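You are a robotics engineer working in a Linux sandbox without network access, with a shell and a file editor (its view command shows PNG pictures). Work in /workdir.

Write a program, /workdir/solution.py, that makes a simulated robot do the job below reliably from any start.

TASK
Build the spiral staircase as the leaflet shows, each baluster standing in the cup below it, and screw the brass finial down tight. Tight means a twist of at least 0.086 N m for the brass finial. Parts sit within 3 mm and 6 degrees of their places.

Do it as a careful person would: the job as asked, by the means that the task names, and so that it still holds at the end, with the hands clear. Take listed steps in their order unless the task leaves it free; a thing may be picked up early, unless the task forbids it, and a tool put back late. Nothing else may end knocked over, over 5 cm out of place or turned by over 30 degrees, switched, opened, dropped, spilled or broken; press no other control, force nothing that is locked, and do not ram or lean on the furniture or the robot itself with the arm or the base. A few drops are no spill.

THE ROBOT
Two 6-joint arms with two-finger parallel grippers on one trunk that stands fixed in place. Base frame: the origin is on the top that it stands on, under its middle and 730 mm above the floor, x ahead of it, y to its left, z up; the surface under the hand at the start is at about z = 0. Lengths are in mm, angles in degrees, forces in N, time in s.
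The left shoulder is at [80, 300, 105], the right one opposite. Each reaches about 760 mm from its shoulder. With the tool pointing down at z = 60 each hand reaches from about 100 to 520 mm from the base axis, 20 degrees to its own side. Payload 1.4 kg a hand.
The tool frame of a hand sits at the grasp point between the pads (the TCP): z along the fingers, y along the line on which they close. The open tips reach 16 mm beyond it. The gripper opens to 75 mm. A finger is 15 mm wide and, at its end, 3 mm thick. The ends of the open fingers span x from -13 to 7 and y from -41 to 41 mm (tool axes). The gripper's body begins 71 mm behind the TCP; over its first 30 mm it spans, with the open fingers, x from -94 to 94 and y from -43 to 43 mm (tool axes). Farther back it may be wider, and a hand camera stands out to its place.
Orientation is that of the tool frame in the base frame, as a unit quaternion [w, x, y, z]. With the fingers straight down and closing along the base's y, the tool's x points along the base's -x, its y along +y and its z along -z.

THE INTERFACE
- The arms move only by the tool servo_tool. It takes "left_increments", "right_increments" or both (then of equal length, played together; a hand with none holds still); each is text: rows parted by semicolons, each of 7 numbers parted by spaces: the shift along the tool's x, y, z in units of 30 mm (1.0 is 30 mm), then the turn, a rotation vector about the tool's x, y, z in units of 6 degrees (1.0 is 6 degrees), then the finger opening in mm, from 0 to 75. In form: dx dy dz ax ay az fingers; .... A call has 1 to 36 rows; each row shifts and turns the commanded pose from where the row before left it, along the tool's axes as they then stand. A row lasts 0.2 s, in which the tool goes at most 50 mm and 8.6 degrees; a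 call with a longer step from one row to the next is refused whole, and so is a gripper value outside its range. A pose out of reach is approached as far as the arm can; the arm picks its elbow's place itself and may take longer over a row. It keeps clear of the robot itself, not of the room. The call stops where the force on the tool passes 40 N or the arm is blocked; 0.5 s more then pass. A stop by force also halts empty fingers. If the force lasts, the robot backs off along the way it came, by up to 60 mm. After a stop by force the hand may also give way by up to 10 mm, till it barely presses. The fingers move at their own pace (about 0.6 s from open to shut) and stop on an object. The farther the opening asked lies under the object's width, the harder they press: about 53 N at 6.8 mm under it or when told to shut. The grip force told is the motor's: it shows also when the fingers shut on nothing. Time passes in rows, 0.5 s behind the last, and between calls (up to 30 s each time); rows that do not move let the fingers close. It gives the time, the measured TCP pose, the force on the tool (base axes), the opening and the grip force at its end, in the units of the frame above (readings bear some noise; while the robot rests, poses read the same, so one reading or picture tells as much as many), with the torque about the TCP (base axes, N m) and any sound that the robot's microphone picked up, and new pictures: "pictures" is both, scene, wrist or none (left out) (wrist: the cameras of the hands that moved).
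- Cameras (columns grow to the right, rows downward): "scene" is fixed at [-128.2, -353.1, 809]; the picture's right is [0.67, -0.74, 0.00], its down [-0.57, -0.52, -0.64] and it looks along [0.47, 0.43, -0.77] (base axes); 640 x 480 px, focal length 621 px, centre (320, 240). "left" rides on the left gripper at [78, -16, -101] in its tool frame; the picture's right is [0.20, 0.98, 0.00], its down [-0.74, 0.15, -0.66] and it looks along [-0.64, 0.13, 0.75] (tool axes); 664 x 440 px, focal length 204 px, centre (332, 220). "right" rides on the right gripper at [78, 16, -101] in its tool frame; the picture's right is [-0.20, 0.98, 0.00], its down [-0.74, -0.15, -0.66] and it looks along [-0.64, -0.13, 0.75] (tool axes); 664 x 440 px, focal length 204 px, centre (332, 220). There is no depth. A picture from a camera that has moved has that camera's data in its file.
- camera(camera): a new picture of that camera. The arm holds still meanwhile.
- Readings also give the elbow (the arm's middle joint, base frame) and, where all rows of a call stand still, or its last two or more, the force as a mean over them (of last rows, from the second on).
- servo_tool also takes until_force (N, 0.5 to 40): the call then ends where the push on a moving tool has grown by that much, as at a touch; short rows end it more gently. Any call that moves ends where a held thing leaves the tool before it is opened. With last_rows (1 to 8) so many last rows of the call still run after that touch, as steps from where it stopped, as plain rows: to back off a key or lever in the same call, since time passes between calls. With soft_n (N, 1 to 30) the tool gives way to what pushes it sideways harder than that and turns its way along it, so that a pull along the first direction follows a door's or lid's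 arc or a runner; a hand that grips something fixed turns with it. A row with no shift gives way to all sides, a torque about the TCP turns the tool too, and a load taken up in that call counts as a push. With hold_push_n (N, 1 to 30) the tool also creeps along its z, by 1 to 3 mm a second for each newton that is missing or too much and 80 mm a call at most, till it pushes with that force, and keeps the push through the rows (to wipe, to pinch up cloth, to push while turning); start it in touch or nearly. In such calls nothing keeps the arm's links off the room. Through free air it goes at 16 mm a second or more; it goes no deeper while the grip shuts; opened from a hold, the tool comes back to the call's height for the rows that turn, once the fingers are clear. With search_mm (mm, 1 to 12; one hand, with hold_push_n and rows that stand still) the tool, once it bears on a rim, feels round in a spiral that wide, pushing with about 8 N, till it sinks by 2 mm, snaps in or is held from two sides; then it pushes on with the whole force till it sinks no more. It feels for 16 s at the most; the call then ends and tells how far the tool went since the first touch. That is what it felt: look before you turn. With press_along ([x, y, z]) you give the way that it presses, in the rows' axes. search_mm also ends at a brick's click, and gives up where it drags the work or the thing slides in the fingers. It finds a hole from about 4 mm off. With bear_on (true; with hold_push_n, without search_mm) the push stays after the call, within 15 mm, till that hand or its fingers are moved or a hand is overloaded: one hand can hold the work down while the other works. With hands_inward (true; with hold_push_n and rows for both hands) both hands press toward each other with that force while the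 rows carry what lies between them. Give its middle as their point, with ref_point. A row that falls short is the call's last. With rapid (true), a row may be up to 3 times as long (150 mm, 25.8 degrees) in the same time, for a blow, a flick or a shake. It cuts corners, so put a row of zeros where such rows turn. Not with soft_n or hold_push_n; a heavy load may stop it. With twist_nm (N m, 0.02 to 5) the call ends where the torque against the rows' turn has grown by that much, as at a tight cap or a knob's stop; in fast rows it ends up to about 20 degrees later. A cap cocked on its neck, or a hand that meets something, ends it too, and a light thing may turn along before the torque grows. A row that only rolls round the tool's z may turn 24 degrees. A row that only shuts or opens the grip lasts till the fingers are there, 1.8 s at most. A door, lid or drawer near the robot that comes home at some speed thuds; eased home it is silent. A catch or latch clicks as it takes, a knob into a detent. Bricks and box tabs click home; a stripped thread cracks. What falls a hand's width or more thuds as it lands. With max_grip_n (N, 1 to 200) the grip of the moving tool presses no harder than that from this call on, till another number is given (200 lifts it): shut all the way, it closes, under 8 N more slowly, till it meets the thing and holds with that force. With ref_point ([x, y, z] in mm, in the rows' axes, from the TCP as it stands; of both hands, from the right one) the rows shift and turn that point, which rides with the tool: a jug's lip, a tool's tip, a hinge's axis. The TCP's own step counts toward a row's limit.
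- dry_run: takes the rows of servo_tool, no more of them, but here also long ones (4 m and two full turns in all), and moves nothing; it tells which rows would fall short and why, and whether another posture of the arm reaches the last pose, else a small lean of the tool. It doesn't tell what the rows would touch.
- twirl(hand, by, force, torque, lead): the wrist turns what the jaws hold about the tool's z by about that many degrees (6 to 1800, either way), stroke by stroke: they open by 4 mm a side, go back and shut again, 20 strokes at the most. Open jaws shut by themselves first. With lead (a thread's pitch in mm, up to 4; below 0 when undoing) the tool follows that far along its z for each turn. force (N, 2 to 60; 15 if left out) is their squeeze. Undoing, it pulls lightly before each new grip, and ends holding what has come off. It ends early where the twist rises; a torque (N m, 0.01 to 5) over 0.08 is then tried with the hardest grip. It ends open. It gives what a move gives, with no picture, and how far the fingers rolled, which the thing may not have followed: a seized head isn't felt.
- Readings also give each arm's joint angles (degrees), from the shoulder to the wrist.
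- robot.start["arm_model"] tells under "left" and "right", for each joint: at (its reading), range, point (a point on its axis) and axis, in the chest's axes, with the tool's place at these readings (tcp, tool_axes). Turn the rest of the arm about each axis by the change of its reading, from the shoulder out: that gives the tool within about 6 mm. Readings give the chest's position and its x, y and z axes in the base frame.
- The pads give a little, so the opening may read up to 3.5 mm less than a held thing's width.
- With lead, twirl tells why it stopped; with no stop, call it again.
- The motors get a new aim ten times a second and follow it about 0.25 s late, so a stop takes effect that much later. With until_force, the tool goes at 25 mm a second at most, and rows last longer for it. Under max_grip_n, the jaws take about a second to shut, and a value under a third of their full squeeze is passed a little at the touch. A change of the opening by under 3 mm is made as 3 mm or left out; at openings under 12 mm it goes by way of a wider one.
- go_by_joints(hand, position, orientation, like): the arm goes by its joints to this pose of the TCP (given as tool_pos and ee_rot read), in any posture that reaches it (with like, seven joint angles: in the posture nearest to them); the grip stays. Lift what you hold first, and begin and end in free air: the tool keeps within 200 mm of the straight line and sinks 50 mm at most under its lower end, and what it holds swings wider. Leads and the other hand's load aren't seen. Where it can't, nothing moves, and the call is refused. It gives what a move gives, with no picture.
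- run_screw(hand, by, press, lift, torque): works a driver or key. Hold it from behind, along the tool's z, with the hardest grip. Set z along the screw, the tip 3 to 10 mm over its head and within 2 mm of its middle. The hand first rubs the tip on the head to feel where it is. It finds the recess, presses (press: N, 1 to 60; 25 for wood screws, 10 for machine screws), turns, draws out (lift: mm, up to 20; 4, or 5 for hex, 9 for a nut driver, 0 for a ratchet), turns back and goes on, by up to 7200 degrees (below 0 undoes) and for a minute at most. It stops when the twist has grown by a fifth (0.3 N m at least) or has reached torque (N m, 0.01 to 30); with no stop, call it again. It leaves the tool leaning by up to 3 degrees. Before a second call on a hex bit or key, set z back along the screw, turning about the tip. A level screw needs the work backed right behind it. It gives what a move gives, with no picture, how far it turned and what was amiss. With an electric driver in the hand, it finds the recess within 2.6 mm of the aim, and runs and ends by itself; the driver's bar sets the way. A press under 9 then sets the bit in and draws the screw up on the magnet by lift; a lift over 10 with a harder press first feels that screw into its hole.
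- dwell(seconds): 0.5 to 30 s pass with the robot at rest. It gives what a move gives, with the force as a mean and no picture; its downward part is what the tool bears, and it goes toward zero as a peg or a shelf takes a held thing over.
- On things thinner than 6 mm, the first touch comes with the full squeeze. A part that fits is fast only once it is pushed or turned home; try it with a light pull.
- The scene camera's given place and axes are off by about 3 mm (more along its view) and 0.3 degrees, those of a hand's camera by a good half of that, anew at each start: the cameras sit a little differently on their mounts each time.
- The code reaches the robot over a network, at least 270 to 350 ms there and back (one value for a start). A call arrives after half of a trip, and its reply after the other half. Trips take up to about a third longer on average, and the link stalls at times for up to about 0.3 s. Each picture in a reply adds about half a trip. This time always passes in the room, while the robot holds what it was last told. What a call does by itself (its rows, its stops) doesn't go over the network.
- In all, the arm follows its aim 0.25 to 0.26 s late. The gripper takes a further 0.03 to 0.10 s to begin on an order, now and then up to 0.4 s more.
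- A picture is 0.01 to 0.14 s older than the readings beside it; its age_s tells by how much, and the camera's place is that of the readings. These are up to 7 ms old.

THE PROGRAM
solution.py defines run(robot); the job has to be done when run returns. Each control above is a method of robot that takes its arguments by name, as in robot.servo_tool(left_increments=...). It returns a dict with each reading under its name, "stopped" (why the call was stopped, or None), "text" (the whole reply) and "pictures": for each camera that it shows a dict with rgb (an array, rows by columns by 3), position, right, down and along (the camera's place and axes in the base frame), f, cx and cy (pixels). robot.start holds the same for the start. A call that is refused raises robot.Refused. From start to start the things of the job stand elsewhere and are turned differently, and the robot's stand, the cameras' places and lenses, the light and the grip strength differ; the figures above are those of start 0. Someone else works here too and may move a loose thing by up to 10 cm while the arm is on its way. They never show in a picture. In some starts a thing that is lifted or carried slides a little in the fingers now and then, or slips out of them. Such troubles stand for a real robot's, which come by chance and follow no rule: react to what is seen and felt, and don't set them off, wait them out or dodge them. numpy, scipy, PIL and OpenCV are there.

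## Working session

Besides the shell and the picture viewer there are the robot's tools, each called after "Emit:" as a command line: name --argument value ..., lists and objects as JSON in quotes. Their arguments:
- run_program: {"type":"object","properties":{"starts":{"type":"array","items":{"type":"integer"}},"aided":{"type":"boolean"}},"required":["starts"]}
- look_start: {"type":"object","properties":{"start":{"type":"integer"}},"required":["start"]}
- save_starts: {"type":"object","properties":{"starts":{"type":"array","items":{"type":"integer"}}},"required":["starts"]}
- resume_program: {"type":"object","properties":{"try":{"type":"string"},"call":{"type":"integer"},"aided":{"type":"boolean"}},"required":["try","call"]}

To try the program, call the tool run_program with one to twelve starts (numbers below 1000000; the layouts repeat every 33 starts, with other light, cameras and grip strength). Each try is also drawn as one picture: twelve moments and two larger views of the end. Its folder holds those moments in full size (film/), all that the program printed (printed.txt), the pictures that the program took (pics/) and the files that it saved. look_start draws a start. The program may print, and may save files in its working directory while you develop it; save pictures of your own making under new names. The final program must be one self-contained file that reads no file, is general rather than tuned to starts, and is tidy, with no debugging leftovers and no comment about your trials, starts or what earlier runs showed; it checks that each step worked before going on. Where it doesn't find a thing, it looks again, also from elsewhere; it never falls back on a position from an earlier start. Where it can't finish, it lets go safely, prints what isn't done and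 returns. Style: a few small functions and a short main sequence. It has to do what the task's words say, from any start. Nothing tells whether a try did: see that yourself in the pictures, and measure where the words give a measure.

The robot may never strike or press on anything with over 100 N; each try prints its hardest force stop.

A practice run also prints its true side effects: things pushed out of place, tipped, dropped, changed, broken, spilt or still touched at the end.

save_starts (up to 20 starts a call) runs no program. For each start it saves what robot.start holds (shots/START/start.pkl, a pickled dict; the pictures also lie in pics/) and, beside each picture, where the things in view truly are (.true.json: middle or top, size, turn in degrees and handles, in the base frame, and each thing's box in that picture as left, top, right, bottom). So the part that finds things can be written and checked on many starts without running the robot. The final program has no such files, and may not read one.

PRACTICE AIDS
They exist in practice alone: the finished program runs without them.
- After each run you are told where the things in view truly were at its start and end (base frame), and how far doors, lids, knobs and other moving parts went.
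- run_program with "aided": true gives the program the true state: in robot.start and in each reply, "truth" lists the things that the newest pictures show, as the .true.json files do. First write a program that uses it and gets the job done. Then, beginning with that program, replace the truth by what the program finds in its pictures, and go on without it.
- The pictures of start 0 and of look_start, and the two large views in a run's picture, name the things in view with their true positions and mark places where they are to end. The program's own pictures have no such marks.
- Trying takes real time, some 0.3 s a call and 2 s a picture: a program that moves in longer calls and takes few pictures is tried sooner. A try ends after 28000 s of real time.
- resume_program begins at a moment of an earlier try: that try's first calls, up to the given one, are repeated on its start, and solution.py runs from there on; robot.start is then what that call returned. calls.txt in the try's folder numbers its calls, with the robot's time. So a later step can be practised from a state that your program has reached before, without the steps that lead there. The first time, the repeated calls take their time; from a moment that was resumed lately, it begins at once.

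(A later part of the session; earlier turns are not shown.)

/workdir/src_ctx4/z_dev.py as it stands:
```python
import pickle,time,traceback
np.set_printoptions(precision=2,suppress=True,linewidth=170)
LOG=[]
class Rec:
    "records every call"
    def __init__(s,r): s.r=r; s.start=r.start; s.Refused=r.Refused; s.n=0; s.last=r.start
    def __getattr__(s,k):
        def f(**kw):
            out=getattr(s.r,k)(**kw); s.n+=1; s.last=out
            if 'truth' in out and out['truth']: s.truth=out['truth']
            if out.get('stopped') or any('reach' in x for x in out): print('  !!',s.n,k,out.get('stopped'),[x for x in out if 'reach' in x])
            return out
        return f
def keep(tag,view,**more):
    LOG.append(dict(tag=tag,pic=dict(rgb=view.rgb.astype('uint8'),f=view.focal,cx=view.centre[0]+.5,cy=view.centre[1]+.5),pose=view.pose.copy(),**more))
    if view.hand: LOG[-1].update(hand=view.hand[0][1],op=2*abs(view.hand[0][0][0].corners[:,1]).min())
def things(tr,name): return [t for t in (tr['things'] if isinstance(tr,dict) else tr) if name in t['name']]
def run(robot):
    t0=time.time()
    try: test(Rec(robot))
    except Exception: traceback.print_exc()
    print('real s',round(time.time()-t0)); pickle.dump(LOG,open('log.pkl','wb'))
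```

```bash
cd /workdir && ls -d runs/03[3-6]* | tr '\n' ' '; for f in runs/03[4-6]_start*/log.txt; do echo $f; grep STACK $f | cut -c10-150 | sed -n '1p;5,9p'; done 2>/dev/null | head -40; grep -h "axis gap" runs/042_start1[23]/log.txt | cut -c1-110; grep -h "stroke" runs/042_start12/log.txt | cut -c1-60 | tail -8
```

```text
runs/033_start26 runs/034_start26 runs/035_start26 runs/036_start0 runs/036_start1 runs/036_start10 runs/036_start14 runs/036_start18 runs/036_start2 runs/036_start24 runs/036_start25 runs/036_start3 runs/036_start4 runs/036_start7 runs/036_start9 runs/034_start26/log.txt
runs/035_start26/log.txt
7    STACK find_axis [304.0, 113.0] -167.0 p48:-79/0 t117:1/2 t134:0/2 t152:0/2 l169:0/2 s179:-101/0 f229:104/0
7    STACK find_axis [304.0, 113.0] -167.0 p48:-79/0 t118:0/1 t135:0/1 t152:-1/1 l169:-1/1 s178:-104/0 f223:152/0
2    STACK find_axis [304.0, 113.0] -167.0 p48:-79/0 t118:-2/0 t135:-3/0 t152:-3/0 l169:-4/0 s178:-107/0 f223:7/0
6    STACK find_axis [304.0, 113.0] -167.0 p48:-79/0 t118:-2/0 t135:-3/0 t152:-3/0 l169:-4/0 s178:-107/0 f223:7/0
7    STACK untwist [304.0, 113.0] -167.0 t84:0/0 t101:0/0 t118:0/0 t135:0/0 t152:0/0 l169:1/0 s178:-102/0 f223:72/0
0    STACK find_axis [304.0, 113.0] -167.0 p48:-79/0 t118:0/0 t135:0/0 t152:0/0 l169:1/0 s178:-102/0 f223:72/0
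runs/036_start0/log.txt
runs/036_start1/log.txt
runs/036_start10/log.txt
3    STACK find_axis [413.0, 134.0] -88.0 p48:-89/0 t50:0/1 t67:1/2 t84:1/2 t100:1/2 t117:1/2 t134:0/2 t152:0/2 l169:0/2 s179:-110/0 f229:-16
5    STACK find_axis [415.0, 135.0] -89.0 p48:-90/0 t51:1/0 t68:1/0 t84:2/0 t101:2/0 t118:2/0 t135:1/0 t152:1/0 l169:0/0 s178:-113/0 f223:124
9    STACK find_axis [415.0, 135.0] -89.0 p48:-90/0 t51:1/0 t68:1/0 t84:2/0 t101:2/0 t118:2/0 t135:1/0 t152:1/0 l169:0/0 s178:-113/0 f223:120
1    STACK untwist [413.0, 136.0] -88.0 p48:-89/0 t51:1/0 t68:1/0 t84:2/0 t101:2/0 t118:2/0 t135:2/0 t152:2/0 l169:3/0 s178:-109/0 f223:123/0
3    STACK find_axis [413.0, 136.0] -88.0 p48:-89/0 t51:1/0 t68:1/0 t84:2/0 t101:2/0 t118:2/0 t135:2/0 t152:2/0 l169:3/0 s178:-109/0 f223:123
9    STACK find_axis [413.0, 137.0] -88.0 p48:-89/0 t51:1/0 t68:1/0 t84:2/0 t101:2/0 t118:2/0 t135:2/0 t152:2/0 l169:3/0 s178:-110/0 f223:116
runs/036_start14/log.txt
runs/036_start18/log.txt
7    STACK find_axis [403.0, 122.0] -3.0 p48:-134/0 t50:0/1 t67:0/2 t84:0/2 t100:0/2 t117:0/2 t134:0/2 t152:0/2 l169:0/2 s179:-95/0 f229:80/0
0    STACK find_axis [402.0, 122.0] -3.0 p48:-134/0 t51:0/1 t67:0/1 t84:1/1 t101:2/1 t118:2/1 t135:2/1 t152:1/0 l170:0/0 s178:-95/0 f223:93/0
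1    STACK find_axis [402.0, 122.0] -4.0 p48:-134/0 t51:0/0 t67:1/0 t84:2/0 t101:2/0 t118:3/0 t135:2/0 t152:2/0 l169:1/0 s178:-96/0 f223:54/0
8    STACK untwist [402.0, 122.0] -4.0 p48:-134/0 t51:1/0 t68:2/0 t84:3/0 t101:3/0 t118:4/0 t135:3/0 t152:3/0 l169:4/0 s178:-93/0 f223:56/0
0    STACK find_axis [402.0, 122.0] -4.0 p48:-134/0 t51:1/0 t68:2/0 t84:3/0 t101:3/0 t118:4/0 t135:3/0 t152:3/0 l169:4/0 s178:-93/0 f223:56/0
5    STACK find_axis [402.0, 122.0] -4.0 p48:-134/0 t51:1/0 t68:1/0 t84:2/0 t101:3/0 t118:4/0 t135:3/0 t152:3/0 l169:3/0 s178:-94/0 f223:35/0
runs/036_start2/log.txt
runs/036_start24/log.txt
5    STACK find_axis [354.0, 100.0] -89.0 p48:-108/0 t50:0/1 t67:1/2 t84:1/2 t100:1/2 t117:1/2 t134:1/2 t152:0/2 l169:0/2 s179:-145/1 f229:-1
3    STACK find_axis [354.0, 101.0] -90.0 p48:-109/0 t51:1/0 t67:2/0 t84:2/0 t101:3/0 t118:3/0 t135:2/0 t152:2/0 l169:1/0 s178:-146/0 f223:11
1    STACK find_axis [354.0, 101.0] -90.0 p48:-109/0 t51:1/0 t68:2/0 t84:2/0 t101:2/0 t118:3/0 t135:2/0 t152:2/0 l169:1/0 s178:-146/0 f223:11
1    STACK untwist [354.0, 101.0] -89.0 p48:-108/0 t51:0/0 t68:1/0 t84:1/0 t101:2/0 t118:3/0 t135:3/0 t152:3/0 l169:4/0 s178:-143/0 f223:119/
2    STACK find_axis [354.0, 101.0] -89.0 p48:-108/0 t51:0/0 t68:1/0 t84:1/0 t101:2/0 t118:3/0 t135:3/0 t152:3/0 l169:4/0 s178:-143/0 f223:11
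8    STACK find_axis [354.0, 101.0] -89.0 p48:-108/0 t51:0/0 t68:1/0 t84:1/0 t101:2/0 t118:2/0 t135:3/0 t152:3/0 l169:3/0 s178:-143/0 f223:11
runs/036_start25/log.txt
0    STACK find_axis [409.0, 333.0] -180.0 p48:-176/0 t50:1/1 t67:1/2 t84:1/2 t101:1/2 t118:1/2 t135:1/2 t152:2/2 l169:1/2 s179:179/0 f229:-1
2    STACK find_axis [408.0, 332.0] 179.0 p48:-177/0 t51:1/1 t67:1/1 t84:2/1 t101:2/1 t118:3/1 t135:2/1 t152:2/0 l170:1/0 s178:176/0 f223:-14
5    STACK find_axis [408.0, 332.0] 179.0 p48:-177/0 t51:0/1 t67:1/1 t84:1/1 t101:2/1 t118:3/1 t135:2/1 t152:1/0 l170:1/0 s178:175/0 f223:-17
3    STACK untwist [408.0, 332.0] 179.0 p48:-177/0 t51:1/0 t68:1/0 t84:2/0 t101:3/0 t118:4/0 t135:4/0 t152:4/0 l170:5/0 s178:179/0 f223:-176/
0    STACK find_axis [408.0, 332.0] 179.0 p48:-177/0 t51:1/0 t68:1/0 t84:2/0 t101:3/0 t118:4/0 t135:4/0 t152:4/0 l170:5/0 s178:179/0 f223:-17
4    STACK find_axis [408.0, 332.0] 179.0 p48:-177/0 t51:0/0 t67:1/0 t84:2/0 t101:2/0 t118:3/0 t135:3/0 t152:3/0 l169:3/0 s178:178/0 f223:136
 789  2226    axis gap 5.5 finial [408.9 117.  223. ] y22 T[404 120 229] y163 t0 T[404 120 109] y-177 t0 Lf0.6
 824  2348    axis gap 4.1 finial [408.8 116.3 223. ] y22 T[404 120 227] y-35 t0 T[404 120 109] y-177 t0 Lf0.5
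 858  2466    axis gap 2.1 finial [409.2 116.7 223. ] y22 T[404 120 226] y120 t0 T[404 120 109] y-177 t0 Lf0.6
 893  2588    axis gap 0.2 finial [408.1 116.7 223. ] y22 T[404 120 224] y-88 t0 T[404 120 109] y-177 t0 Lf0.7
 927  2701    axis gap -0.8 finial [408.4 117.1 223. ] y22 T[404 120 223] y164 t0 T[404 120 109] y-177 t0 Lf0.
 947  2756    axis gap -0.7 finial [408.9 117.2 223. ] y22 T[404 120 223] y139 t0 T[404 120 109] y-177 t0 Lf0.
 969  2820    axis gap -0.7 finial [408.8 116.3 223. ] y22 T[404 120 223] y140 t0 T[404 120 109] y-177 t0 Lf0.
 989  2876    axis gap -1.1 finial [409.4 117.9 223. ] y22 T[404 120 223] y114 t0 T[404 120 109] y-177 t0 Lf0.
 805  2238    axis gap 5.9 finial [383.  105.5 223. ] y102 T[379 104 229] y130 t0 T[379 104 109] y-93 t0 Lf0.7
 840  2358    axis gap 4.4 finial [383.6 105.8 223. ] y102 T[379 104 227] y-67 t0 T[379 104 109] y-93 t0 Lf0.7
 875  2477    axis gap 2.6 finial [385.2 108.  223. ] y102 T[380 105 226] y98 t0 T[380 105 109] y-92 t0 Lf0.72
 909  2595    axis gap 0.7 finial [386.4 109.6 223. ] y102 T[382 107 224] y-105 t0 T[382 107 109] y-91 t0 Lf0.
 943  2715    axis gap -0.8 finial [387.6 110.4 223. ] y102 T[382 108 223] y110 t0 T[382 108 109] y-91 t0 Lf0.
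 963  2768    axis gap -0.2 finial [386.6 110.3 223. ] y102 T[382 108 223] y110 t0 T[382 108 109] y-91 t0 Lf0.
 985  2831    axis gap -0.3 finial [386.5 110.  223. ] y102 T[382 108 223] y113 t0 T[382 108 109] y-91 t0 Lf0.
1006  2891    axis gap -1.0 finial [386.6 110.1 223. ] y102 T[382 108 223] y82 t0 T[382 108 109] y-91 t0 Lf0.8
 903  2620    stroke 20 False lag[-0.2  0.7 -0.1]
 908  2638    stroke 20 False lag[ 0.6  0.3 -1. ]
 913  2655    stroke 20 False lag[0.3 1.1 0.4]
 918  2670    stroke 20 True lag[-0.7  1.3 -1.1]
 933  2715    stroke 20 True lag[0.3 1.  0. ]
 938  2726    stroke 20 True lag[-0.1  0.2  0.9]
 975  2835    stroke 20 True lag[-0.6  0.8 -0.8]
 980  2845    stroke 20 True lag[-0.   0.1 -0. ]
```

```bash
cd /workdir && ls src bak | head -80 && wc -l src/*.py && cat mk.sh
```

```text
bak:
src_027
src_028
src_029
src_031
src_035
src_036
src_036b
src_037
src_040
src_041
src_042
src_043

src:
a_geometry.py
b_vision.py
b_zparts.py
c_arm.py
d_room.py
e_find.py
f_survey.py
g_plan.py
h_work.py
i_main.py
z_dev.py
   155 src/a_geometry.py
   351 src/b_vision.py
   148 src/b_zparts.py
   168 src/c_arm.py
   168 src/d_room.py
   129 src/e_find.py
   155 src/f_survey.py
   177 src/g_plan.py
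   476 src/h_work.py
    67 src/i_main.py
   112 src/z_dev.py
  2106 total
#!/bin/sh
# ./mk.sh final | ./mk.sh 'LIMIT=3;TROUBLES=2' [RUN CALL]
cd /workdir
if [ "$1" = final ]; then cat src/[a-y]_*.py > solution.py; else cat src/[a-z]_*.py > solution.py; echo "$1" >> solution.py; fi
if [ -n "$2" ]; then python - "$2" "$3" >> solution.py <<'PY'
import pickle,glob,sys,base64
e=[e for e in pickle.load(open(glob.glob('/workdir/runs/%s*'%sys.argv[1])[0]+'/log.pkl','rb')) if e['tag']=='state' and e['n']==int(sys.argv[2])][0]
print('STATE=%r'%base64.b64encode(e['blob']))
PY
fi
python -m py_compile solution.py && wc -l solution.py
```

```bash
cd /workdir && cat src/h_work.py
```

```text
# ---------------------------------------------------------------- taking and putting down

SQUEEZE = 40.0


def hiders(parts, pose):
    """The solids of those parts that stand near enough to a pose to hide what is there."""
    return [(part.kind.solids, part.pose) for part in parts if norm((part.pose - pose)[:3, 3]) < 130]


def across(view, prior, pose):
    """The pose, put as far from the camera as the prior: one view does not tell how far off a round thing is."""
    ray = unit(pose[:3, 3] - view.eye)
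    return shift(*ray * (ray @ (prior - pose)[:3, 3])) @ pose


def in_hand(arm, view, edges):
    """The pose of the held part, by its edges in a view."""
    doubt = [2.5, 1.5, 2.5, 1.5, 0.4 if arm.load.kind is FINIAL else 2.5, 1.5]
    hand = fuse([(view, 0, (place(arm.grasp, edges[0]), *edges[1:]))], [arm.pose()], [doubt])[0]
    return across(view, arm.pose() @ arm.grasp, hand @ arm.grasp) if arm.load.kind.round else hand @ arm.grasp


def trace_load(arm, view, others):
    """Fits the held part's outline, also where the part has slid or turned in the fingers."""
    def best(motions):
        fits = [trace(view, kind.solids, arm.pose() @ motion @ arm.load.pose, [2, 2, 2, 3, 3, 3], 8, others) for motion in motions]
        return max(fits, key=lambda fit: fit[1])

    kind, axis = arm.load.kind, arm.load.pose[:3, 2]
    slides = [shift(*by * axis) for by in (-5, 5)]
    turns = [turn(*by * round_) for round_ in (axis, np.eye(3)[1]) for by in (-30, -20, -10, 10, 20, 30)]
    found = best([np.eye(4)])
    for motions, gain in ((slides, 0.06), (turns, 0.12)):
        if found[1] < kind.share and (moved := best(motions))[1] > max(found[1] + gain, kind.share):
            found = moved
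            arm.load.pose = arm.grasp = inv(arm.pose()) @ (across(view, arm.pose() @ arm.load.pose, moved[0]) if kind.round else moved[0])
            arm.rehold()
    return found


def sink(arm, by):
    """Corrects how far off the held part is, where it shows higher by so much than a touch tells."""
    ray = unit((arm.load.pose - arm.mount)[:3, 3])
    slope = arm.pose()[2, :3] @ ray
    arm.load.pose = arm.grasp = shift(*-ray * by * slope / max(slope ** 2, 0.15)) @ arm.load.pose


def refit(room, arm, part, close=False):
    """Corrects the pose of a loose part by a look from the hand, only a little if that is close. Tells whether it is there."""
    view, others = arm.look(), hiders(without(room.parts, part), part.pose)
    doubt = [3, 3, 0.2, 0.3, 0.3, 3] if part.lying() else [3, 3, 1.5, *([0.3, 0.3, 1] if close and room.over_base(part) else [2, 2, 3])]
    fits = [trace(view, part.kind.at_rest, guess, doubt, 5 if close else 13, others) for guess in either_way(part.kind, part.pose)]
    pose, share, _ = fits[-1] if fits[-1][1] > fits[0][1] + (0.2 if close else 0.07) else fits[0]
    if (close and room.over_base(part)) or (part.kind.round and not part.lying()):
        pose = across(view, part.pose, pose)
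    there = share > (0.46 if part.kind.round else 0.63)
    part.pose = pose if there else part.pose
    return there


def approach(room, arm, part, grip):
    """Brings the open fingers round a part, looking at it on the way."""
    arm.grip(grip.opening)
    axis = part.pose[:3, 2]
    far = room.comfort(arm, [backed(part.pose @ grip.pose, distance) for distance in (60, 80)]).min() > 10
    room.travel(arm, arm.solve(backed(part.pose @ grip.pose, 80 if far else STANDOFF)))
    part.lost = True  # unless all goes well from here on
    if not refit(room, arm, part):
        raise Trouble(f"the {part.kind.name} is not where it was")
    for distance in (STANDOFF, 10, 0)[not far:]:
        if axis @ part.pose[:3, 2] < 0:
            part.lost = False
            raise Trouble(f"the {part.kind.name} lies the other way round")
        arm.reach(backed(part.pose @ grip.pose, distance), max(distance / 4, 2))
        if distance:
            refit(room, arm, part, True)
    if arm.lag() > 6 and not part.lying():
        back_off(arm)
        raise Trouble(f"the fingers do not get round the {part.kind.name}")


def take(room, arm, part, grip, threaded=False):
    """Picks a part up and measures how it lies in the fingers."""
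    room.failures[grip] += 1
    approach(room, arm, part, grip)
    goal = arm.goal()
    if part.lying():  # fingertips on the table tell how deep it lies between them
        arm.tremble(arm.line(shift(z=-4 - arm.tips(goal)) @ goal, 2))
        goal = shift(z=arm.tips(arm.pose()) + part.kind.rests[1][2, 3] - part.middle()[2]) @ goal
    arm.grasp = shift(*(inv(arm.pose()) @ goal)[:3, 3] * [1, 0, 1]) @ inv(grip.held.pose)
    arm.grip(0, SQUEEZE)
    room.loose.remove(part)
    arm.load, arm.hold, arm.threaded, arm.mishaps = Part(part.kind, arm.grasp), grip.held, threaded, 0
    arm.tremble(arm.line(shift(z=LOW if threaded else LIFT / 2) @ arm.goal(), 2.5))
    if not threaded:
        arm.settle(arm.line(shift(z=LIFT / 2) @ arm.goal()))
    view, expected = arm.look(), arm.pose() @ arm.load.pose
    _, share, edges = trace_load(arm, view, hiders(room.parts, expected))
    if share < part.kind.share - 0.08:
        arm.mishaps += 1
        raise Trouble(f"the {part.kind.name} lies askew in the fingers")
    arm.load.pose = arm.grasp = inv(arm.pose()) @ in_hand(arm, view, edges)
    if part.lying():
        sink(arm, (arm.pose() @ arm.load.pose - expected)[2, 3])
    room.failures[grip] -= 1


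def back_off(arm):
    """Draws the hand back and up, as far as the joints allow."""
    path = arm.solve(between(arm.goal(), backed(arm.goal(), STANDOFF)))
    arm.settle(path[slack(path) > -6])


def let_go(room, arm):
    """Opens the fingers and backs off. The part is among the loose ones again, and lost until it has been seen."""
    part, arm.load, arm.threaded = Part(arm.load.kind, arm.pose() @ arm.load.pose, lost=True), None, False
    room.loose.append(part)
    arm.grip(arm.hold.opening)
    back_off(arm)
    return part


def put_down(room, arm, pose):
    """Lays the held part on the table."""
    goal = pose @ inv(arm.load.pose)
    goal[2, 3] -= place(pose, arm.load.kind.corners)[:, 2].min()
    room.travel(arm, arm.solve(shift(z=45) @ goal))
    arm.reach(shift(z=10) @ goal)
    arm.tremble(arm.line(shift(z=-1) @ goal, 2))
    part = let_go(room, arm)
    part.topple()
    part.lost = not refit(room, arm, part)


def restage(room, arm, part, grip, pose):
    """Moves a part to where the left hand can do better with it."""
    take(room, arm, part, grip)
    put_down(room, arm, pose)


def set_aside(room, arm):
    """Lays the held part on a free place of the table."""
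    for room.margin in MARGINS[:-1]:
        _, _, pose = Plan(room, arm.load.kind, room.parts).best_place(arm, [arm.hold], [0], room.parts)
        if pose is not None:
            return put_down(room, arm, pose)
    raise Trouble(f"there is no place for the {arm.load.kind.name}")


# ---------------------------------------------------------------- bringing a part to its seat

def outlines(room, part, below):
    """Corrects a part's pose by a look from the left hand. Gives the view, its edges, and pose and edges of a part below it."""
    left, hold = room.left, room.left.hold
    view, near = left.look(), hiders(without(without(room.parts, below), part), part.pose)
    behind = [*near, (below.kind.solids, below.pose)]
    pose, share, edges = trace_load(left, view, behind) if left.load else trace(view, part.kind.solids, part.pose, [2] * 6, 8, behind)
    if left.hold is not hold:
        raise Trouble(f"the {part.kind.name} has turned in the fingers")
    mark, mark_share, mark_edges = trace(view, below.kind.seated, below.pose, [2, 2, 1, 0.1, 0.1, 2], 10,
                                         [*near, (part.kind.solids, pose)])
    part.lost = share < 0.3
    if part.lost:
        raise Trouble(f"the {part.kind.name} is not where it should be")
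    part.pose = in_hand(left, view, edges) if left.load else pose
    return view, edges, *((mark, mark_edges) if mark_share > 0.3 else (below.pose, None))


def sight_entry(room, part):
    """Looks at a part near the pole's tip and corrects its pose. Gives its seat as it shows from there."""
    (seat, entry), tip = room.next_seat(part.kind), room.base @ shift(z=POLE)
    rod = Kind("pole", 0, [post((0, 0, 0), 2.8, -min(110, entry), 0, BRASS)], [(0, 0, 0, 3)])
    mark = room.built[-1] if part.kind is FINIAL else Part(rod, tip)
    view, _, found, edges = outlines(room, part, mark)
    if edges is None or len(edges[0]) < 20:
        return sight(room, part, False)
    return shift(*(across(view, tip, found @ inv(mark.pose) @ tip) - tip)[:3, 3]) @ seat


def sight(room, part, threaded):
    """Looks at a part near its seat and corrects its pose and the base's. Gives the seat as it shows from there."""
    (seat, entry), below = room.next_seat(part.kind), room.built[-1 if len(room.built) > 2 else 0]
    view, edges, mark, mark_edges = outlines(room, part, below)
    tiles = tile_edges(view, mark @ inv(below.pose) @ room.base)
    off, height, angle = standing(mark @ inv(below.pose) @ seat, part.pose)
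    threaded = threaded or (off < 6 and height < entry - 1)
    if not threaded and mark_edges is None:
        raise Trouble("the base is not where it should be")
    sightings = [(view, index, found) for index, found in enumerate((tiles, mark_edges, edges)[:2 + threaded]) if found is not None]
    if sightings:
        poses = [room.base, below.pose, seat @ shift(z=height) @ turn(z=angle)]
        doubts = [[2, 2, 1, 0.3, 0.3, 2], [0.1, 0.1, 0.1, 0.2, 0.2, 0.1 if below.kind is BASE else 2], [0.3, 0.3, 3, 2, 2, 3]]
        base, mark, pose = fuse(sightings, poses, doubts, stacked=3)
        part.pose, seat = pose if threaded else part.pose, mark @ inv(below.pose) @ seat
        room.move_base(levelled(base))
    return seat


def sight_load(room, at_entry=False):
    """Looks how the held part lies in the left hand. Gives its seat, and how it stands to that."""
    left = room.left
    part = Part(left.load.kind, left.pose() @ left.load.pose)
    seat = sight_entry(room, part) if at_entry else sight(room, part, left.threaded)
    left.load.pose = inv(left.pose()) @ part.pose
    return seat, standing(seat, part.pose)


def over(arm, seat, height, angle):
    """The tool pose that holds the load at some height and turn over its seat."""
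    return seat @ shift(z=height) @ turn(z=angle) @ inv(arm.load.pose)


def touch_down(room, plan, angle):
    """Stands the newel post on the tiles beside its socket. Level with them, it shows how far off it is."""
    left, seat, hover = room.left, sight_load(room)[0], plan.entry + HOVER
    spots = [seat @ shift(*polar(17, angle + by, 0)) for by in (60, 90, 120, -60, -90, -120)]
    spot = max((spot for spot in spots if abs((inv(room.base) @ spot)[:2, 3]).max() < 68),
               key=lambda spot: room.comfort(left, over(left, spot, 0, angle)))
    left.reach(over(left, spot, hover, angle))
    free = left.lag()
    for depth in (5, 9, 13, 17):
        left.tremble(left.line(over(left, spot, -depth, angle), 2))
        if left.lag() > free + 4:
            _, (_, height, _) = sight_load(room)
            sink(left, np.clip(height, -8, 8))
            break
    left.settle(left.line(over(left, spot, hover, angle)))
    left.reach(over(left, room.next_seat(NEWEL)[0], hover, angle))


def carries_pole(room, aside):
    """Tells by small moves to both sides whether the held part is on the pole, and not just before or behind it."""
    left, goal, offsets = room.left, room.left.goal(), []
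    for by in (3, -3):
        left.settle(left.line(shift(*by * aside) @ goal))
        seat, _ = sight_load(room, True)
        offsets.append(aside @ (left.pose() @ left.load.pose - seat)[:3, 3])
    left.settle(left.line(goal))
    return offsets[0] - offsets[1] < 3.5


def comes_off(arm, height):
    """Lifts the held part by so much, unless a light pull tells that it is fast."""
    goal = arm.goal()
    arm.tremble(arm.line(shift(z=10) @ goal, 2))
    free = arm.lag() > -6
    arm.settle(arm.line(shift(z=height * free) @ goal))
    return free


def thread(room, plan, angle):
    """Sets the held part over the pole's tip or into its socket, trying nearer and farther if it does not go on."""
    left, depth, on_pole = room.left, max(plan.entry - 11, plan.kind.proud - 3), plan.kind is not NEWEL
    hover, slim = over(left, plan.seat, plan.entry + HOVER, angle), plan.kind in (SLEEVE, FINIAL)
    room.travel(left, left.solve(shift(z=18 * (room.comfort(left, shift(z=18) @ hover) > 3)) @ hover))
    left.trim()
    left.reach(hover)
    if not on_pole:
        touch_down(room, plan, angle)
    away = unit((plan.seat - left.pose() @ left.mount)[:3, 3] * [1, 1, 0])
    for farther in (1, 3, -1, 5, -3, 7, -5) if slim else (0, 2, -2, 3.5, -3.5, 0):
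        for look in range(3):
            seat = shift(*farther * away) @ sight_load(room, on_pole)[0]
            if look and standing(seat, left.pose() @ left.load.pose)[0] < 1:
                break
            left.reach(over(left, seat, plan.entry + 5, angle), 1.2)
        left.tremble(left.line(over(left, seat, depth, angle), 1))
        _, (off, height, _) = sight_load(room, on_pole)
        is_on = -4 < height < depth + 5 and (carries_pole(room, place(turn(z=90), away)) if slim else off < 6)
        if is_on or not comes_off(left, plan.entry + 8 - depth):
            left.threaded, left.mishaps = True, 0
            return depth
    raise Trouble(f"the {plan.kind.name} does not go on")


def lower(room, seat, way):
    """Carries the held part along the pole through (height, turn) steps.

    A bore that drags bends the arm upward and then jams, so the part leans against that, and anew wherever it binds."""
    left, done, outward = room.left, 0, turn(z=bearing(seat[:3, 3] - room.left.root))
    offset = (inv(seat) @ left.pose() @ left.load.pose)[:2, 3]
    steps = [step for start, end in zip(way, way[1:])
             for step in np.linspace(start, end, int(max(abs(end - start) / [4, 3])) + 2)[1:]]

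    def poses(stretch, lean):
        return [about(place(seat, (0, 0, height + 8)), turn(*place(outward, (*lean, 0)) * min(height / 25, 1)))
                @ over(left, seat @ shift(*offset * min(height / max(way[0, 0], 25), 1)), height, angle) for height, angle in stretch]

    for tries, lean in enumerate([(0, 0.7), (0, 1.6), (1.2, 1.2), (-1.2, 1.2), (0, 2.5), (2, 0.5), (-2, 0.5), (0, -0.5)]):
        if tries:
            left.tremble(left.line(poses([steps[done]], lean)[0], 4))
        while done < len(steps):
            left.follow(shaken(left.rows(poses((steps + steps[-1:] * 3)[done:done + 4], lean))))
            if left.lag() > 8:
                break
            done += 4
        else:
            return left.settle()
        done = int(np.clip(done + 2 - left.lag() // 4, 0, len(steps) - 1))
    left.tremble(left.line(poses([steps[done]], (0, 0))[0], 4))
    raise Trouble(f"the {left.load.kind.name} sticks on the pole")


def set_home(room, angle):
    """Sets the held part down from just over its seat. At a turn of zero, the baluster's foot feels for its cup."""
    left, kind = room.left, room.left.load.kind
    most = 0.7 if left.hold.pose[1, 2] > 0.5 else 8  # seen from behind, the turn shows smaller than it is
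    for _ in range(3):
        seat, (_, _, now) = sight_load(room)
        by = np.clip(wrap(angle - now), -8, most)
        turned = standing(seat, left.goal() @ left.load.pose)[2] + by
        if kind.round or abs(by) < 2.5:
            break
        left.settle(left.line(over(left, seat, LOW, turned)))
    feel = 0 if angle or kind.round else 1.2
    ahead, behind = (over(left, seat, kind.proud - 2.5, turned + aside) for aside in (feel, -feel))
    left.tremble(left.rows([*between(left.goal(), ahead, 1), *between(ahead, behind, 0.5)]))


def accept(room, part, seat):
    """Counts a part as built if its bore and, on a tread or the landing, the baluster's foot are in their places."""
    kind, first = part.kind, len(room.built) == 2
    sag = np.eye(4) if kind.round else about((0, 0, RISE / 2), turn(-1, 0.3) if first else turn(-0.3, 1.9))
    (off, height, angle), tilt = standing(seat, part.pose), (inv(seat @ sag) @ part.pose)[2]
    in_cup = tilt[2] > 0.996 if kind.round else abs(angle) < 3.9 and REACH * tilt[0] + height / 2 < 1.8
    if off < (5.5 if kind.round else 3) and -3.5 < height < kind.proud + 3.5 and in_cup:
        room.loose.remove(part)
        room.built.append(Part(kind, room.next_seat(kind)[0] @ sag))
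    return part not in room.loose


def install(room, plan):
    """Brings the held part from anywhere down to its seat, or as near to it as this grip allows."""
    left, begun = room.left, room.left.threaded
    if begun and left.mishaps:
        sight_load(room)
    cost, way = plan.way_on()
    if begun:
        way = np.vstack([standing(plan.seat, left.pose() @ left.load.pose)[1:], *([way] if cost < np.inf else [])])
    elif cost == np.inf or left.mishaps > (3 if plan.kind in (NEWEL, SLEEVE) else 1):
        return set_aside(room, left)
    else:
        way = np.minimum(way, [thread(room, plan, way[0, 1]), np.inf])
    if plan.kind not in (NEWEL, FINIAL):
        lower(room, room.next_seat(plan.kind)[0], np.vstack([way, (LOW, way[-1, 1])]))
    if plan.kind not in (NEWEL, FINIAL) or begun:
        set_home(room, way[-1, 1])
    part = let_go(room, left)
    accept(room, part, sight(room, part, True))


def advance(room, kind):
    """Takes the next step toward having a part of this kind in its place. One that lies on the base comes first."""
    for arm in room.arms:
        arm.rehold()
    if room.right.load:
        set_aside(room, room.right)
    room.park(room.right)
    parts = [part for part in room.loose if part.kind is kind]
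    begun = [part for part in parts if room.over_base(part)][:1]
    if room.missing(kind) and not room.left.load and not (parts and room.failures[kind] > 2):
        room.failures[kind] += 1
        return search(room, kind, room.base[:3, 3])
    if begun and kind.round and accept(room, begun[0], room.next_seat(kind)[0]):
        return
    for room.margin in MARGINS if room.left.mishaps and not room.left.load else MARGINS[:-1]:
        plan = Plan(room, kind, [part for part in room.parts if part not in begun])
        if room.left.load:
            if plan.way_on()[0] < np.inf or (room.margin <= 1 and not room.left.threaded and plan.possible()):
                return install(room, plan)
        elif pick := plan.best_pick(begun or parts):
            return take(room, room.left, *pick, plan.threaded(pick[0].pose))
        elif plan.possible() and not (begun and plan.threaded(begun[0].pose)):
            room.park(room.left)
            if move := plan.best_restaging(begun or parts):
                return restage(room, *move)
    if not room.left.load:
        parts[room.dice.integers(len(parts))].lost = True
        raise Trouble(f"neither hand can get at the next {kind.name}")
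    install(room, plan)


# ---------------------------------------------------------------- screwing the finial down

TWIST = 0.15  # N m at which a stroke ends
WRENCH = tool((0, 0, 13), 0, 56) @ shift(z=-7)  # the tool's pose in the frame of the finial's seat


def orbit(room):
    """The tool poses of the longest clockwise stroke round the finial that is clear."""
    left, centre = room.left, room.built[-1].pose[:3, 3]
    poses = shift(*centre) @ joint_turns(2, bearing(centre - left.root) + np.arange(57, -58, -6)) @ WRENCH
    clear = room.comfort(left, [poses, backed(poses, STANDOFF)], opening=34, parts=room.built[:-1]).min(0) > MARGINS[0]
    poses = max((poses[run][clear[run]] for run in np.split(np.arange(len(poses)), np.flatnonzero(~clear))), key=len)
    if len(poses) < 6:
        raise Trouble("there is no room to turn the finial")
    return poses


def find_axis(room):
    """Looks at the finial from both ends of the stroke. Gives the gap that is left under it."""
    left, poses, (sleeve, finial), sightings = room.left, backed(orbit(room), STANDOFF), room.built[-2:], []
    left.hold = FINIAL.grips[0]
    left.grip(34)
    room.travel(left, left.solve(poses[-1]))
    for path in (poses[-1:], poses[::-1]):
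        left.settle(left.rows(path))
        view = left.look()
        for index, part in enumerate((finial, sleeve)):
            pose = part.pose @ shift(z=3 * (part is finial))
            _, share, edges = trace(view, part.kind.solids, pose, [4, 4, 3, 0.1, 0.1, 1], 12, hiders(without(room.built, part), pose))
            if share > 0.3:
                sightings.append((view, index, edges))
    if sum(index == 0 for _, index, _ in sightings) < 2:
        raise Trouble("the finial is not where it should be")
    top, below = fuse(sightings, [finial.pose @ shift(z=3), sleeve.pose], [[5, 5, 3, 0.1, 0.1, 1]] * 2, [0.5, 0.5, 0.5, 0.1, 0.1, 0.1])
    room.move_base(shift(*(top - finial.pose)[:2, 3]) @ room.base)
    return (top - below)[2, 3] - SLEEVE.height


def stroke(arm, poses):
    """Grips the finial, turns it through the poses and lets go. Tells whether the twist has ended the turn."""
    arm.grip(0, 45)
    if not arm.holding():
        raise Trouble("the fingers have missed the finial")
    path = np.array(arm.rows(shift(z=-1) @ poses))
    try:
        arm.follow((path[1:] + 0.8 * FRICTION * np.clip(np.diff(path, axis=0) / 0.3, -1, 1))[:7], twist_nm=TWIST)
    except Trouble:
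        if "torque" not in (arm.reply["stopped"] or ""):
            raise
        arm.droop, droop = np.zeros(6), arm.droop
        arm.grip(34)
        arm.anchor()
        arm.droop = droop
        return True
    arm.follow(shaken([*path[7:], path[-1], path[-1]]))
    arm.grip(34)
    return False


def tighten(room):
    """Screws the finial down until two strokes in a row end at the twist, with no gap left under it."""
    left, stops = room.left, 0
    for _ in range(16):
        gap = find_axis(room)
        if stops >= 2 and gap < 2.5:
            return
        poses, stops = orbit(room), 0
        left.reach(poses[0])
        for _ in range(5):
            stops = stops + 1 if stroke(left, poses) else 0
            here = np.argmin(norm(left.solve(poses) - left.aim, axis=1))
            left.settle(left.rows(poses[here::-1]))
            if stops >= 2:
                break
        back_off(left)
    raise Trouble("the finial does not get tight")


def untwist(room):
    """Turns the landing, and by their balusters the treads, back against the way in which the finial drags them."""
    left, landing, others = room.left, room.built[-3], without(room.built, room.built[-3])
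    costs = access(room, left, LANDING, landing.pose @ joint_turns(2, [-5, 5]), LANDING.grips, others, 0).sum(0)
    if costs.min() == np.inf:
        raise Trouble("the landing is out of reach")
    grip = LANDING.grips[costs.argmin()]
    approach(room, left, landing, grip)
    left.grip(0, 15)
    left.tremble(left.line(about(room.base[:3, 3], turn(z=8)) @ left.goal(), 1.5))
    left.grip(grip.opening)
    back_off(left)
    refit(room, left, landing, True)
```

```bash
cd /workdir && cat src/i_main.py src/z_dev.py
```

```text
# ---------------------------------------------------------------- the job

def steady(room, arm):
    """After trouble: lets go of what has slipped or will not move on the pole, or else backs off."""
    arm.reply, arm.mishaps = room.robot.dwell(seconds=0.5), arm.mishaps + 1
    if arm.load and (not arm.holding() or (arm.threaded and arm.mishaps > 3)):
        arm.aim = arm.reading()
        let_go(room, arm)
    elif arm.load and not arm.threaded and arm.goal()[2, 3] < 320:
        arm.settle(arm.line(shift(z=25) @ arm.goal()))
    elif not arm.load and arm.opening == 0:
        arm.grip(40)
        back_off(arm)


def find_lost(room):
    """Looks for whatever is not where it was."""
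    if room.built[0].lost and not room.left.threaded:
        relocate(room)
        room.built[0].lost = False
    for part in [part for part in room.loose if part.lost]:
        room.loose.remove(part)
        search(room, part.kind, part.middle())


def attempt(room, step, *arguments):
    """Does a step. Tells whether that went without trouble, and tidies up if not."""
    try:
        find_lost(room)
        room.shunned, room.margin = [], MARGINS[0]
        step(room, *arguments)
        return True
    except Trouble as trouble:
        print(f"Trouble: {trouble}.")
    room.built[0].lost = True
    for arm in room.arms:
        with suppress(Trouble):
            steady(room, arm)
    return False


def build(room):
    """Puts the parts in place in their order, and tightens the finial."""
    for number, kind in enumerate(ORDER, 1):
        for _ in range(18):
            if len(room.built) <= number:
                attempt(room, advance, kind)
        if len(room.built) <= number:
            raise Trouble(f"part {number}, a {kind.name}, and those after it are not in place")
    for step in (tighten, untwist, tighten):
        if not any(attempt(room, step) for _ in range(4)) and step is tighten:
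            raise Trouble("the finial is not tight")


def run(robot):
    room = Room(robot)
    try:
        survey(room)
        build(room)
        print("The staircase is built and the finial is tight.")
    except Trouble as trouble:
        print(f"Not done: {trouble}.")
    for arm in room.arms:
        with suppress(Trouble):
            if arm.load:
                (let_go if arm.threaded else set_aside)(room, arm)
            room.park(arm)


# ======== development only
import pickle,time,traceback,base64,builtins
np.set_printoptions(precision=1,suppress=True,linewidth=200)
LOG=[]; TXT=open('log.txt','w'); KINDS=dict(tread=TREAD,landing=LANDING,sleeve=SLEEVE,newel=NEWEL,finial=FINIAL,base=BASE); NAME={v:k for k,v in KINDS.items()}
class Rec:
    def __init__(s,r): s.r=r; s.start=r.start; s.Refused=r.Refused; s.n=0; s.last=r.start; s.truth=[]
    def __getattr__(s,k):
        def f(**kw):
            out=getattr(s.r,k)(**kw); s.n+=1; s.last=out if 'time_s' in out else s.last
            if out.get('truth'): t=out['truth']; s.truth=[x for x in (t['things'] if isinstance(t,dict) else t) if any(w in x['name'] for w in KINDS)]
            odd={x:out[x] for x in out if not x.startswith(('left_','right_','chest','time','text','stopped','pictures','truth','arm_model','taken','stops so','left j','right j')) or 'reach' in x}
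            if out.get('stopped') or odd: say('  !!',k,str(out.get('stopped'))[:90],str(odd)[:150])
            return out
        return f
def say(*a): builtins.print('%4d %5.0f'%(REC.n,REC.last.get('time_s',0)),*a,file=TXT,flush=True)
def print(*a): say(*a); OUT.append(' '.join(map(str,a)))
OUT=[]
def gname(g):
    h=g.held; return '~'*(h is not g)+'%s%.0f/%.0f'%('h' if h.width==17.7 else 'e' if h.width==28.4 else 'b' if h.cost else '',bearing(h.pose[:3,1])-90,np.degrees(np.arctan2(-h.pose[2,0],-h.pose[2,2])))
def brief(x):
    if isinstance(x,Part): return '%s@%s'%(NAME[x.kind],x.pose[:3,3].round())
    if isinstance(x,Grip): return gname(x)
    if isinstance(x,(Arm,Kind)): return x.name
    if isinstance(x,np.ndarray): return str(x[:3,3]) if x.shape==(4,4) else str(x) if x.size<7 else '..'
    if isinstance(x,(tuple,list)): return '('+' '.join(map(brief,x))+')' if len(x)<5 else '..'
    if isinstance(x,(float,np.floating)): return '%.1f'%x
    return '' if isinstance(x,(Room,Plan,View)) else str(x)
def spy(name,before=True,after=None):
    f=globals()[name]
    def g(*a,**k):
        if before: say(name,*map(brief,a))
        r=f(*a,**k)
        if after: after(r,*a)
        return r
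    globals()[name]=g
_look=Arm.look
def look(arm):
    v=_look(arm); v.n=(REC.n,arm.name); LOG.append(dict(tag='view',n=v.n,pose=v.pose,hand=v.hand[0][1],op=v.opening,q=v.joints,truth=REC.truth)); return v
Arm.look=look
_settle=Arm.settle
def settle(arm,*a,**k):
    _settle(arm,*a,**k); LOG.append(dict(tag='rest',n=REC.n,arm=arm.name,aim=arm.aim,sent=arm.sent,q=arm.reading(),lag=(arm.pose()-arm.goal())[:3,3],load=bool(arm.load)))
Arm.settle=settle
_follow=Arm.follow; LAGS=[]
def follow(arm,path,**k):
    _follow(arm,path,**k)
    if len(path)<=5 and len(path)>1: LAGS.append('%.0f'%(arm.pose()-arm.goal())[2,3])
Arm.follow=follow
spy('lower',False,lambda r,room,seat,way:(say('   lags',*LAGS,'way',way[[0,-1]].round().tolist()),LAGS.clear()))
SHARES=[]
def traced(r,view,solids,pose,doubt,reach=0,others=()):
    if hasattr(view,'n'):
        k=next((n for n,x in KINDS.items() if x.solids is solids or x.at_rest is solids or x.seated is solids),'rod'); SHARES.append('%s%s%.2f'%(view.n[1][0].upper(),k[0],r[1]))
        LOG.append(dict(tag='trace',n=view.n,kind=k,prior=pose,fit=r[0],share=r[1],vpose=view.pose,hand=view.hand[0][1],op=view.opening,len=-solids[0].corners[:,2].min()))
spy('trace',False,traced)
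def shares(): s=' '.join(SHARES[-4:]); SHARES.clear(); return s
def lag(arm): return 'lag%s'%(arm.pose()-arm.goal())[:3,3]
def inhand(arm): d=arm.hold.pose@arm.load.pose; return 'hand%s%s w%.1f'%(d[:3,3],rotation(d),arm.width())
def true(kind,near):
    T=[t for t in REC.truth if NAME[kind] in t['name']]
    if not T: return ''
    t=min(T,key=lambda t:norm(np.array(t['centre'])-near)); return 'T%s y%d t%d'%(np.array(t['centre']).astype(int),t['yaw'],t['tilt'])
CEN={TREAD:(29.5,6.4,36.5),LANDING:(29.5,21,36.5),SLEEVE:(0,0,28),NEWEL:(0,0,34),FINIAL:(0,0,17),BASE:(0,0,95)}
def versus(kind,pose): c=place(pose,CEN[kind]); return '%s %s y%.0f %s'%(NAME[kind],c,bearing(pose[:3,0]),true(kind,c))
for _n in ('put_down','restage','thread','lower','set_home','set_aside','touch_down','search','relocate','tighten','steady','study'): spy(_n)
spy('take',True,lambda r,room,arm,*a:say('   took',inhand(arm),shares()))
spy('refit',False,lambda r,room,arm,part,*a:say('   refit',r,versus(part.kind,part.pose),lag(arm),shares()))
spy('sight_load',False,lambda r,room,*a:say('   sight',(inv(r[0])@room.left.pose()@room.left.load.pose)[:3,3],'a%.1f'%r[1][2],inhand(room.left),lag(room.left),shares(),'base',room.base[:2,3],true(BASE,0)))
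spy('accept',False,lambda r,room,part,seat:say('   accept',part not in room.loose,(inv(seat)@part.pose)[:3,3],rotation(inv(seat)@part.pose),versus(part.kind,part.pose),shares()))
spy('carries_pole',False,lambda r,*a:say('   carries',r))
spy('comes_off',False,lambda r,arm,*a:r or say('   FAST'))
spy('find_axis',False,lambda r,room:say('   axis gap %.1f'%r,versus(FINIAL,room.built[-1].pose),true(BASE,0),shares()))
spy('stroke',False,lambda r,arm,poses,*a:say('   stroke',len(poses),r,lag(arm)))
spy('find_parts',False,lambda r,room,*a:say('   found; missing',[k.name for k in set(ORDER) if room.missing(k)>0]))
def surveyed(r,room):
    say('walls',np.array([*(w[0][3] for w in room.walls),room.walls[1][1][3]]),'base',room.base[:3,3],'%.0f'%bearing(room.base[:3,0]))
    for a in room.arms: say(a.name,a.bias,a.stand[:3,3],rotation(a.stand))
    REC.truth=list({tuple(t['centre']):t for e in LOG if e['tag']=='view' for t in e['truth']}.values())
    for p in room.parts: say('   ',versus(p.kind,p.pose))
spy('survey',False,surveyed)
def freeze(room):
    part=lambda p:p and (NAME[p.kind],p.pose.copy(),p.lost)
    arms=[{**{k:v for k,v in a.__dict__.items() if k not in('robot','reply','load','hold')},'load':part(a.load),'hold':a.load and (a.load.kind.grips.index(a.hold) if a.hold in a.load.kind.grips else (a.hold.pose,a.hold.width,a.hold.cost))} for a in room.arms]
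    return pickle.dumps(dict(arms=arms,loose=[part(p) for p in room.loose],built=[part(p) for p in room.built],walls=room.walls,n=REC.n))
def thaw(robot,blob):
    S=pickle.loads(blob); part=lambda p:p and Part(KINDS[p[0]],p[1],p[2]); room=Room.__new__(Room); room.robot=robot; room.dice=np.random.default_rng(0); room.failures=Counter(); room.shunned=[]; room.margin=3; arms=[]
    for d in S['arms']:
        a=Arm.__new__(Arm); a.mishaps=0; a.threaded=False; a.__dict__.update(d); a.robot=robot; a.reply=robot.start; a.load=part(d['load']); a.grasp=d.get('grasp',a.load and a.load.pose); a.hold=a.load and (Grip(*d['hold']) if isinstance(d['hold'],tuple) else a.load.kind.grips[d['hold']]); arms.append(a)
    room.left,room.right=room.arms=tuple(arms); room.loose=[part(p) for p in S['loose']]; room.built=[part(p) for p in S['built']]; room.walls=S['walls']; robot.n=S['n']; return room
_attempt=attempt
class Enough(Exception): pass
LIMIT=99; TROUBLES=99
def attempt(room,step,*a):
    LOG.append(dict(tag='state',n=REC.n,blob=freeze(room))); say('STEP',len(room.built),*map(brief,a),'cpu %.0f mem %d'%(time.process_time(),__import__('resource').getrusage(0).ru_maxrss/1e3)); ROOM[:]=[room]
    if len(room.built)>LIMIT or sum(o.startswith('Trouble') for o in OUT)>=TROUBLES: raise Enough
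    return _attempt(room,step,*a)
_run=run; ROOM=[]; STATE=None
def run(robot):
    global REC
    t0=time.time(); REC=Rec(robot)
    try:
        if STATE: build(thaw(REC,base64.b64decode(STATE)))
        else: _run(REC)
    except Enough: pass
    except Exception: say(traceback.format_exc()); OUT.append(traceback.format_exc()[-150:])
    builtins.print('built',len(ROOM[0].built)-1 if ROOM else None,'real',round(time.time()-t0),'troubles',sum(o.startswith('Trouble') for o in OUT),OUT[-1:]); pickle.dump(LOG,open('log.pkl','wb'))
def stack(tag):
    T=sorted([t for t in REC.truth if t['centre'][2]>45],key=lambda t:t['centre'][2]); b=[t for t in T if 'base' in t['name']]
    if b: say('   STACK',tag,b[0]['centre'][:2],b[0]['yaw'],*('%s%d:%d/%d'%(t['name'].split()[-1][0],t['centre'][2],wrap(t['yaw']-b[0]['yaw']+75-30*round((t['centre'][2]-50)/17)) if 'stair' in t['name'] else t['yaw'],t['tilt']) for t in T if t is not b[0]))
for _n in ('find_axis','untwist'): spy(_n,False,lambda r,*a,_n=_n:stack(_n))
```

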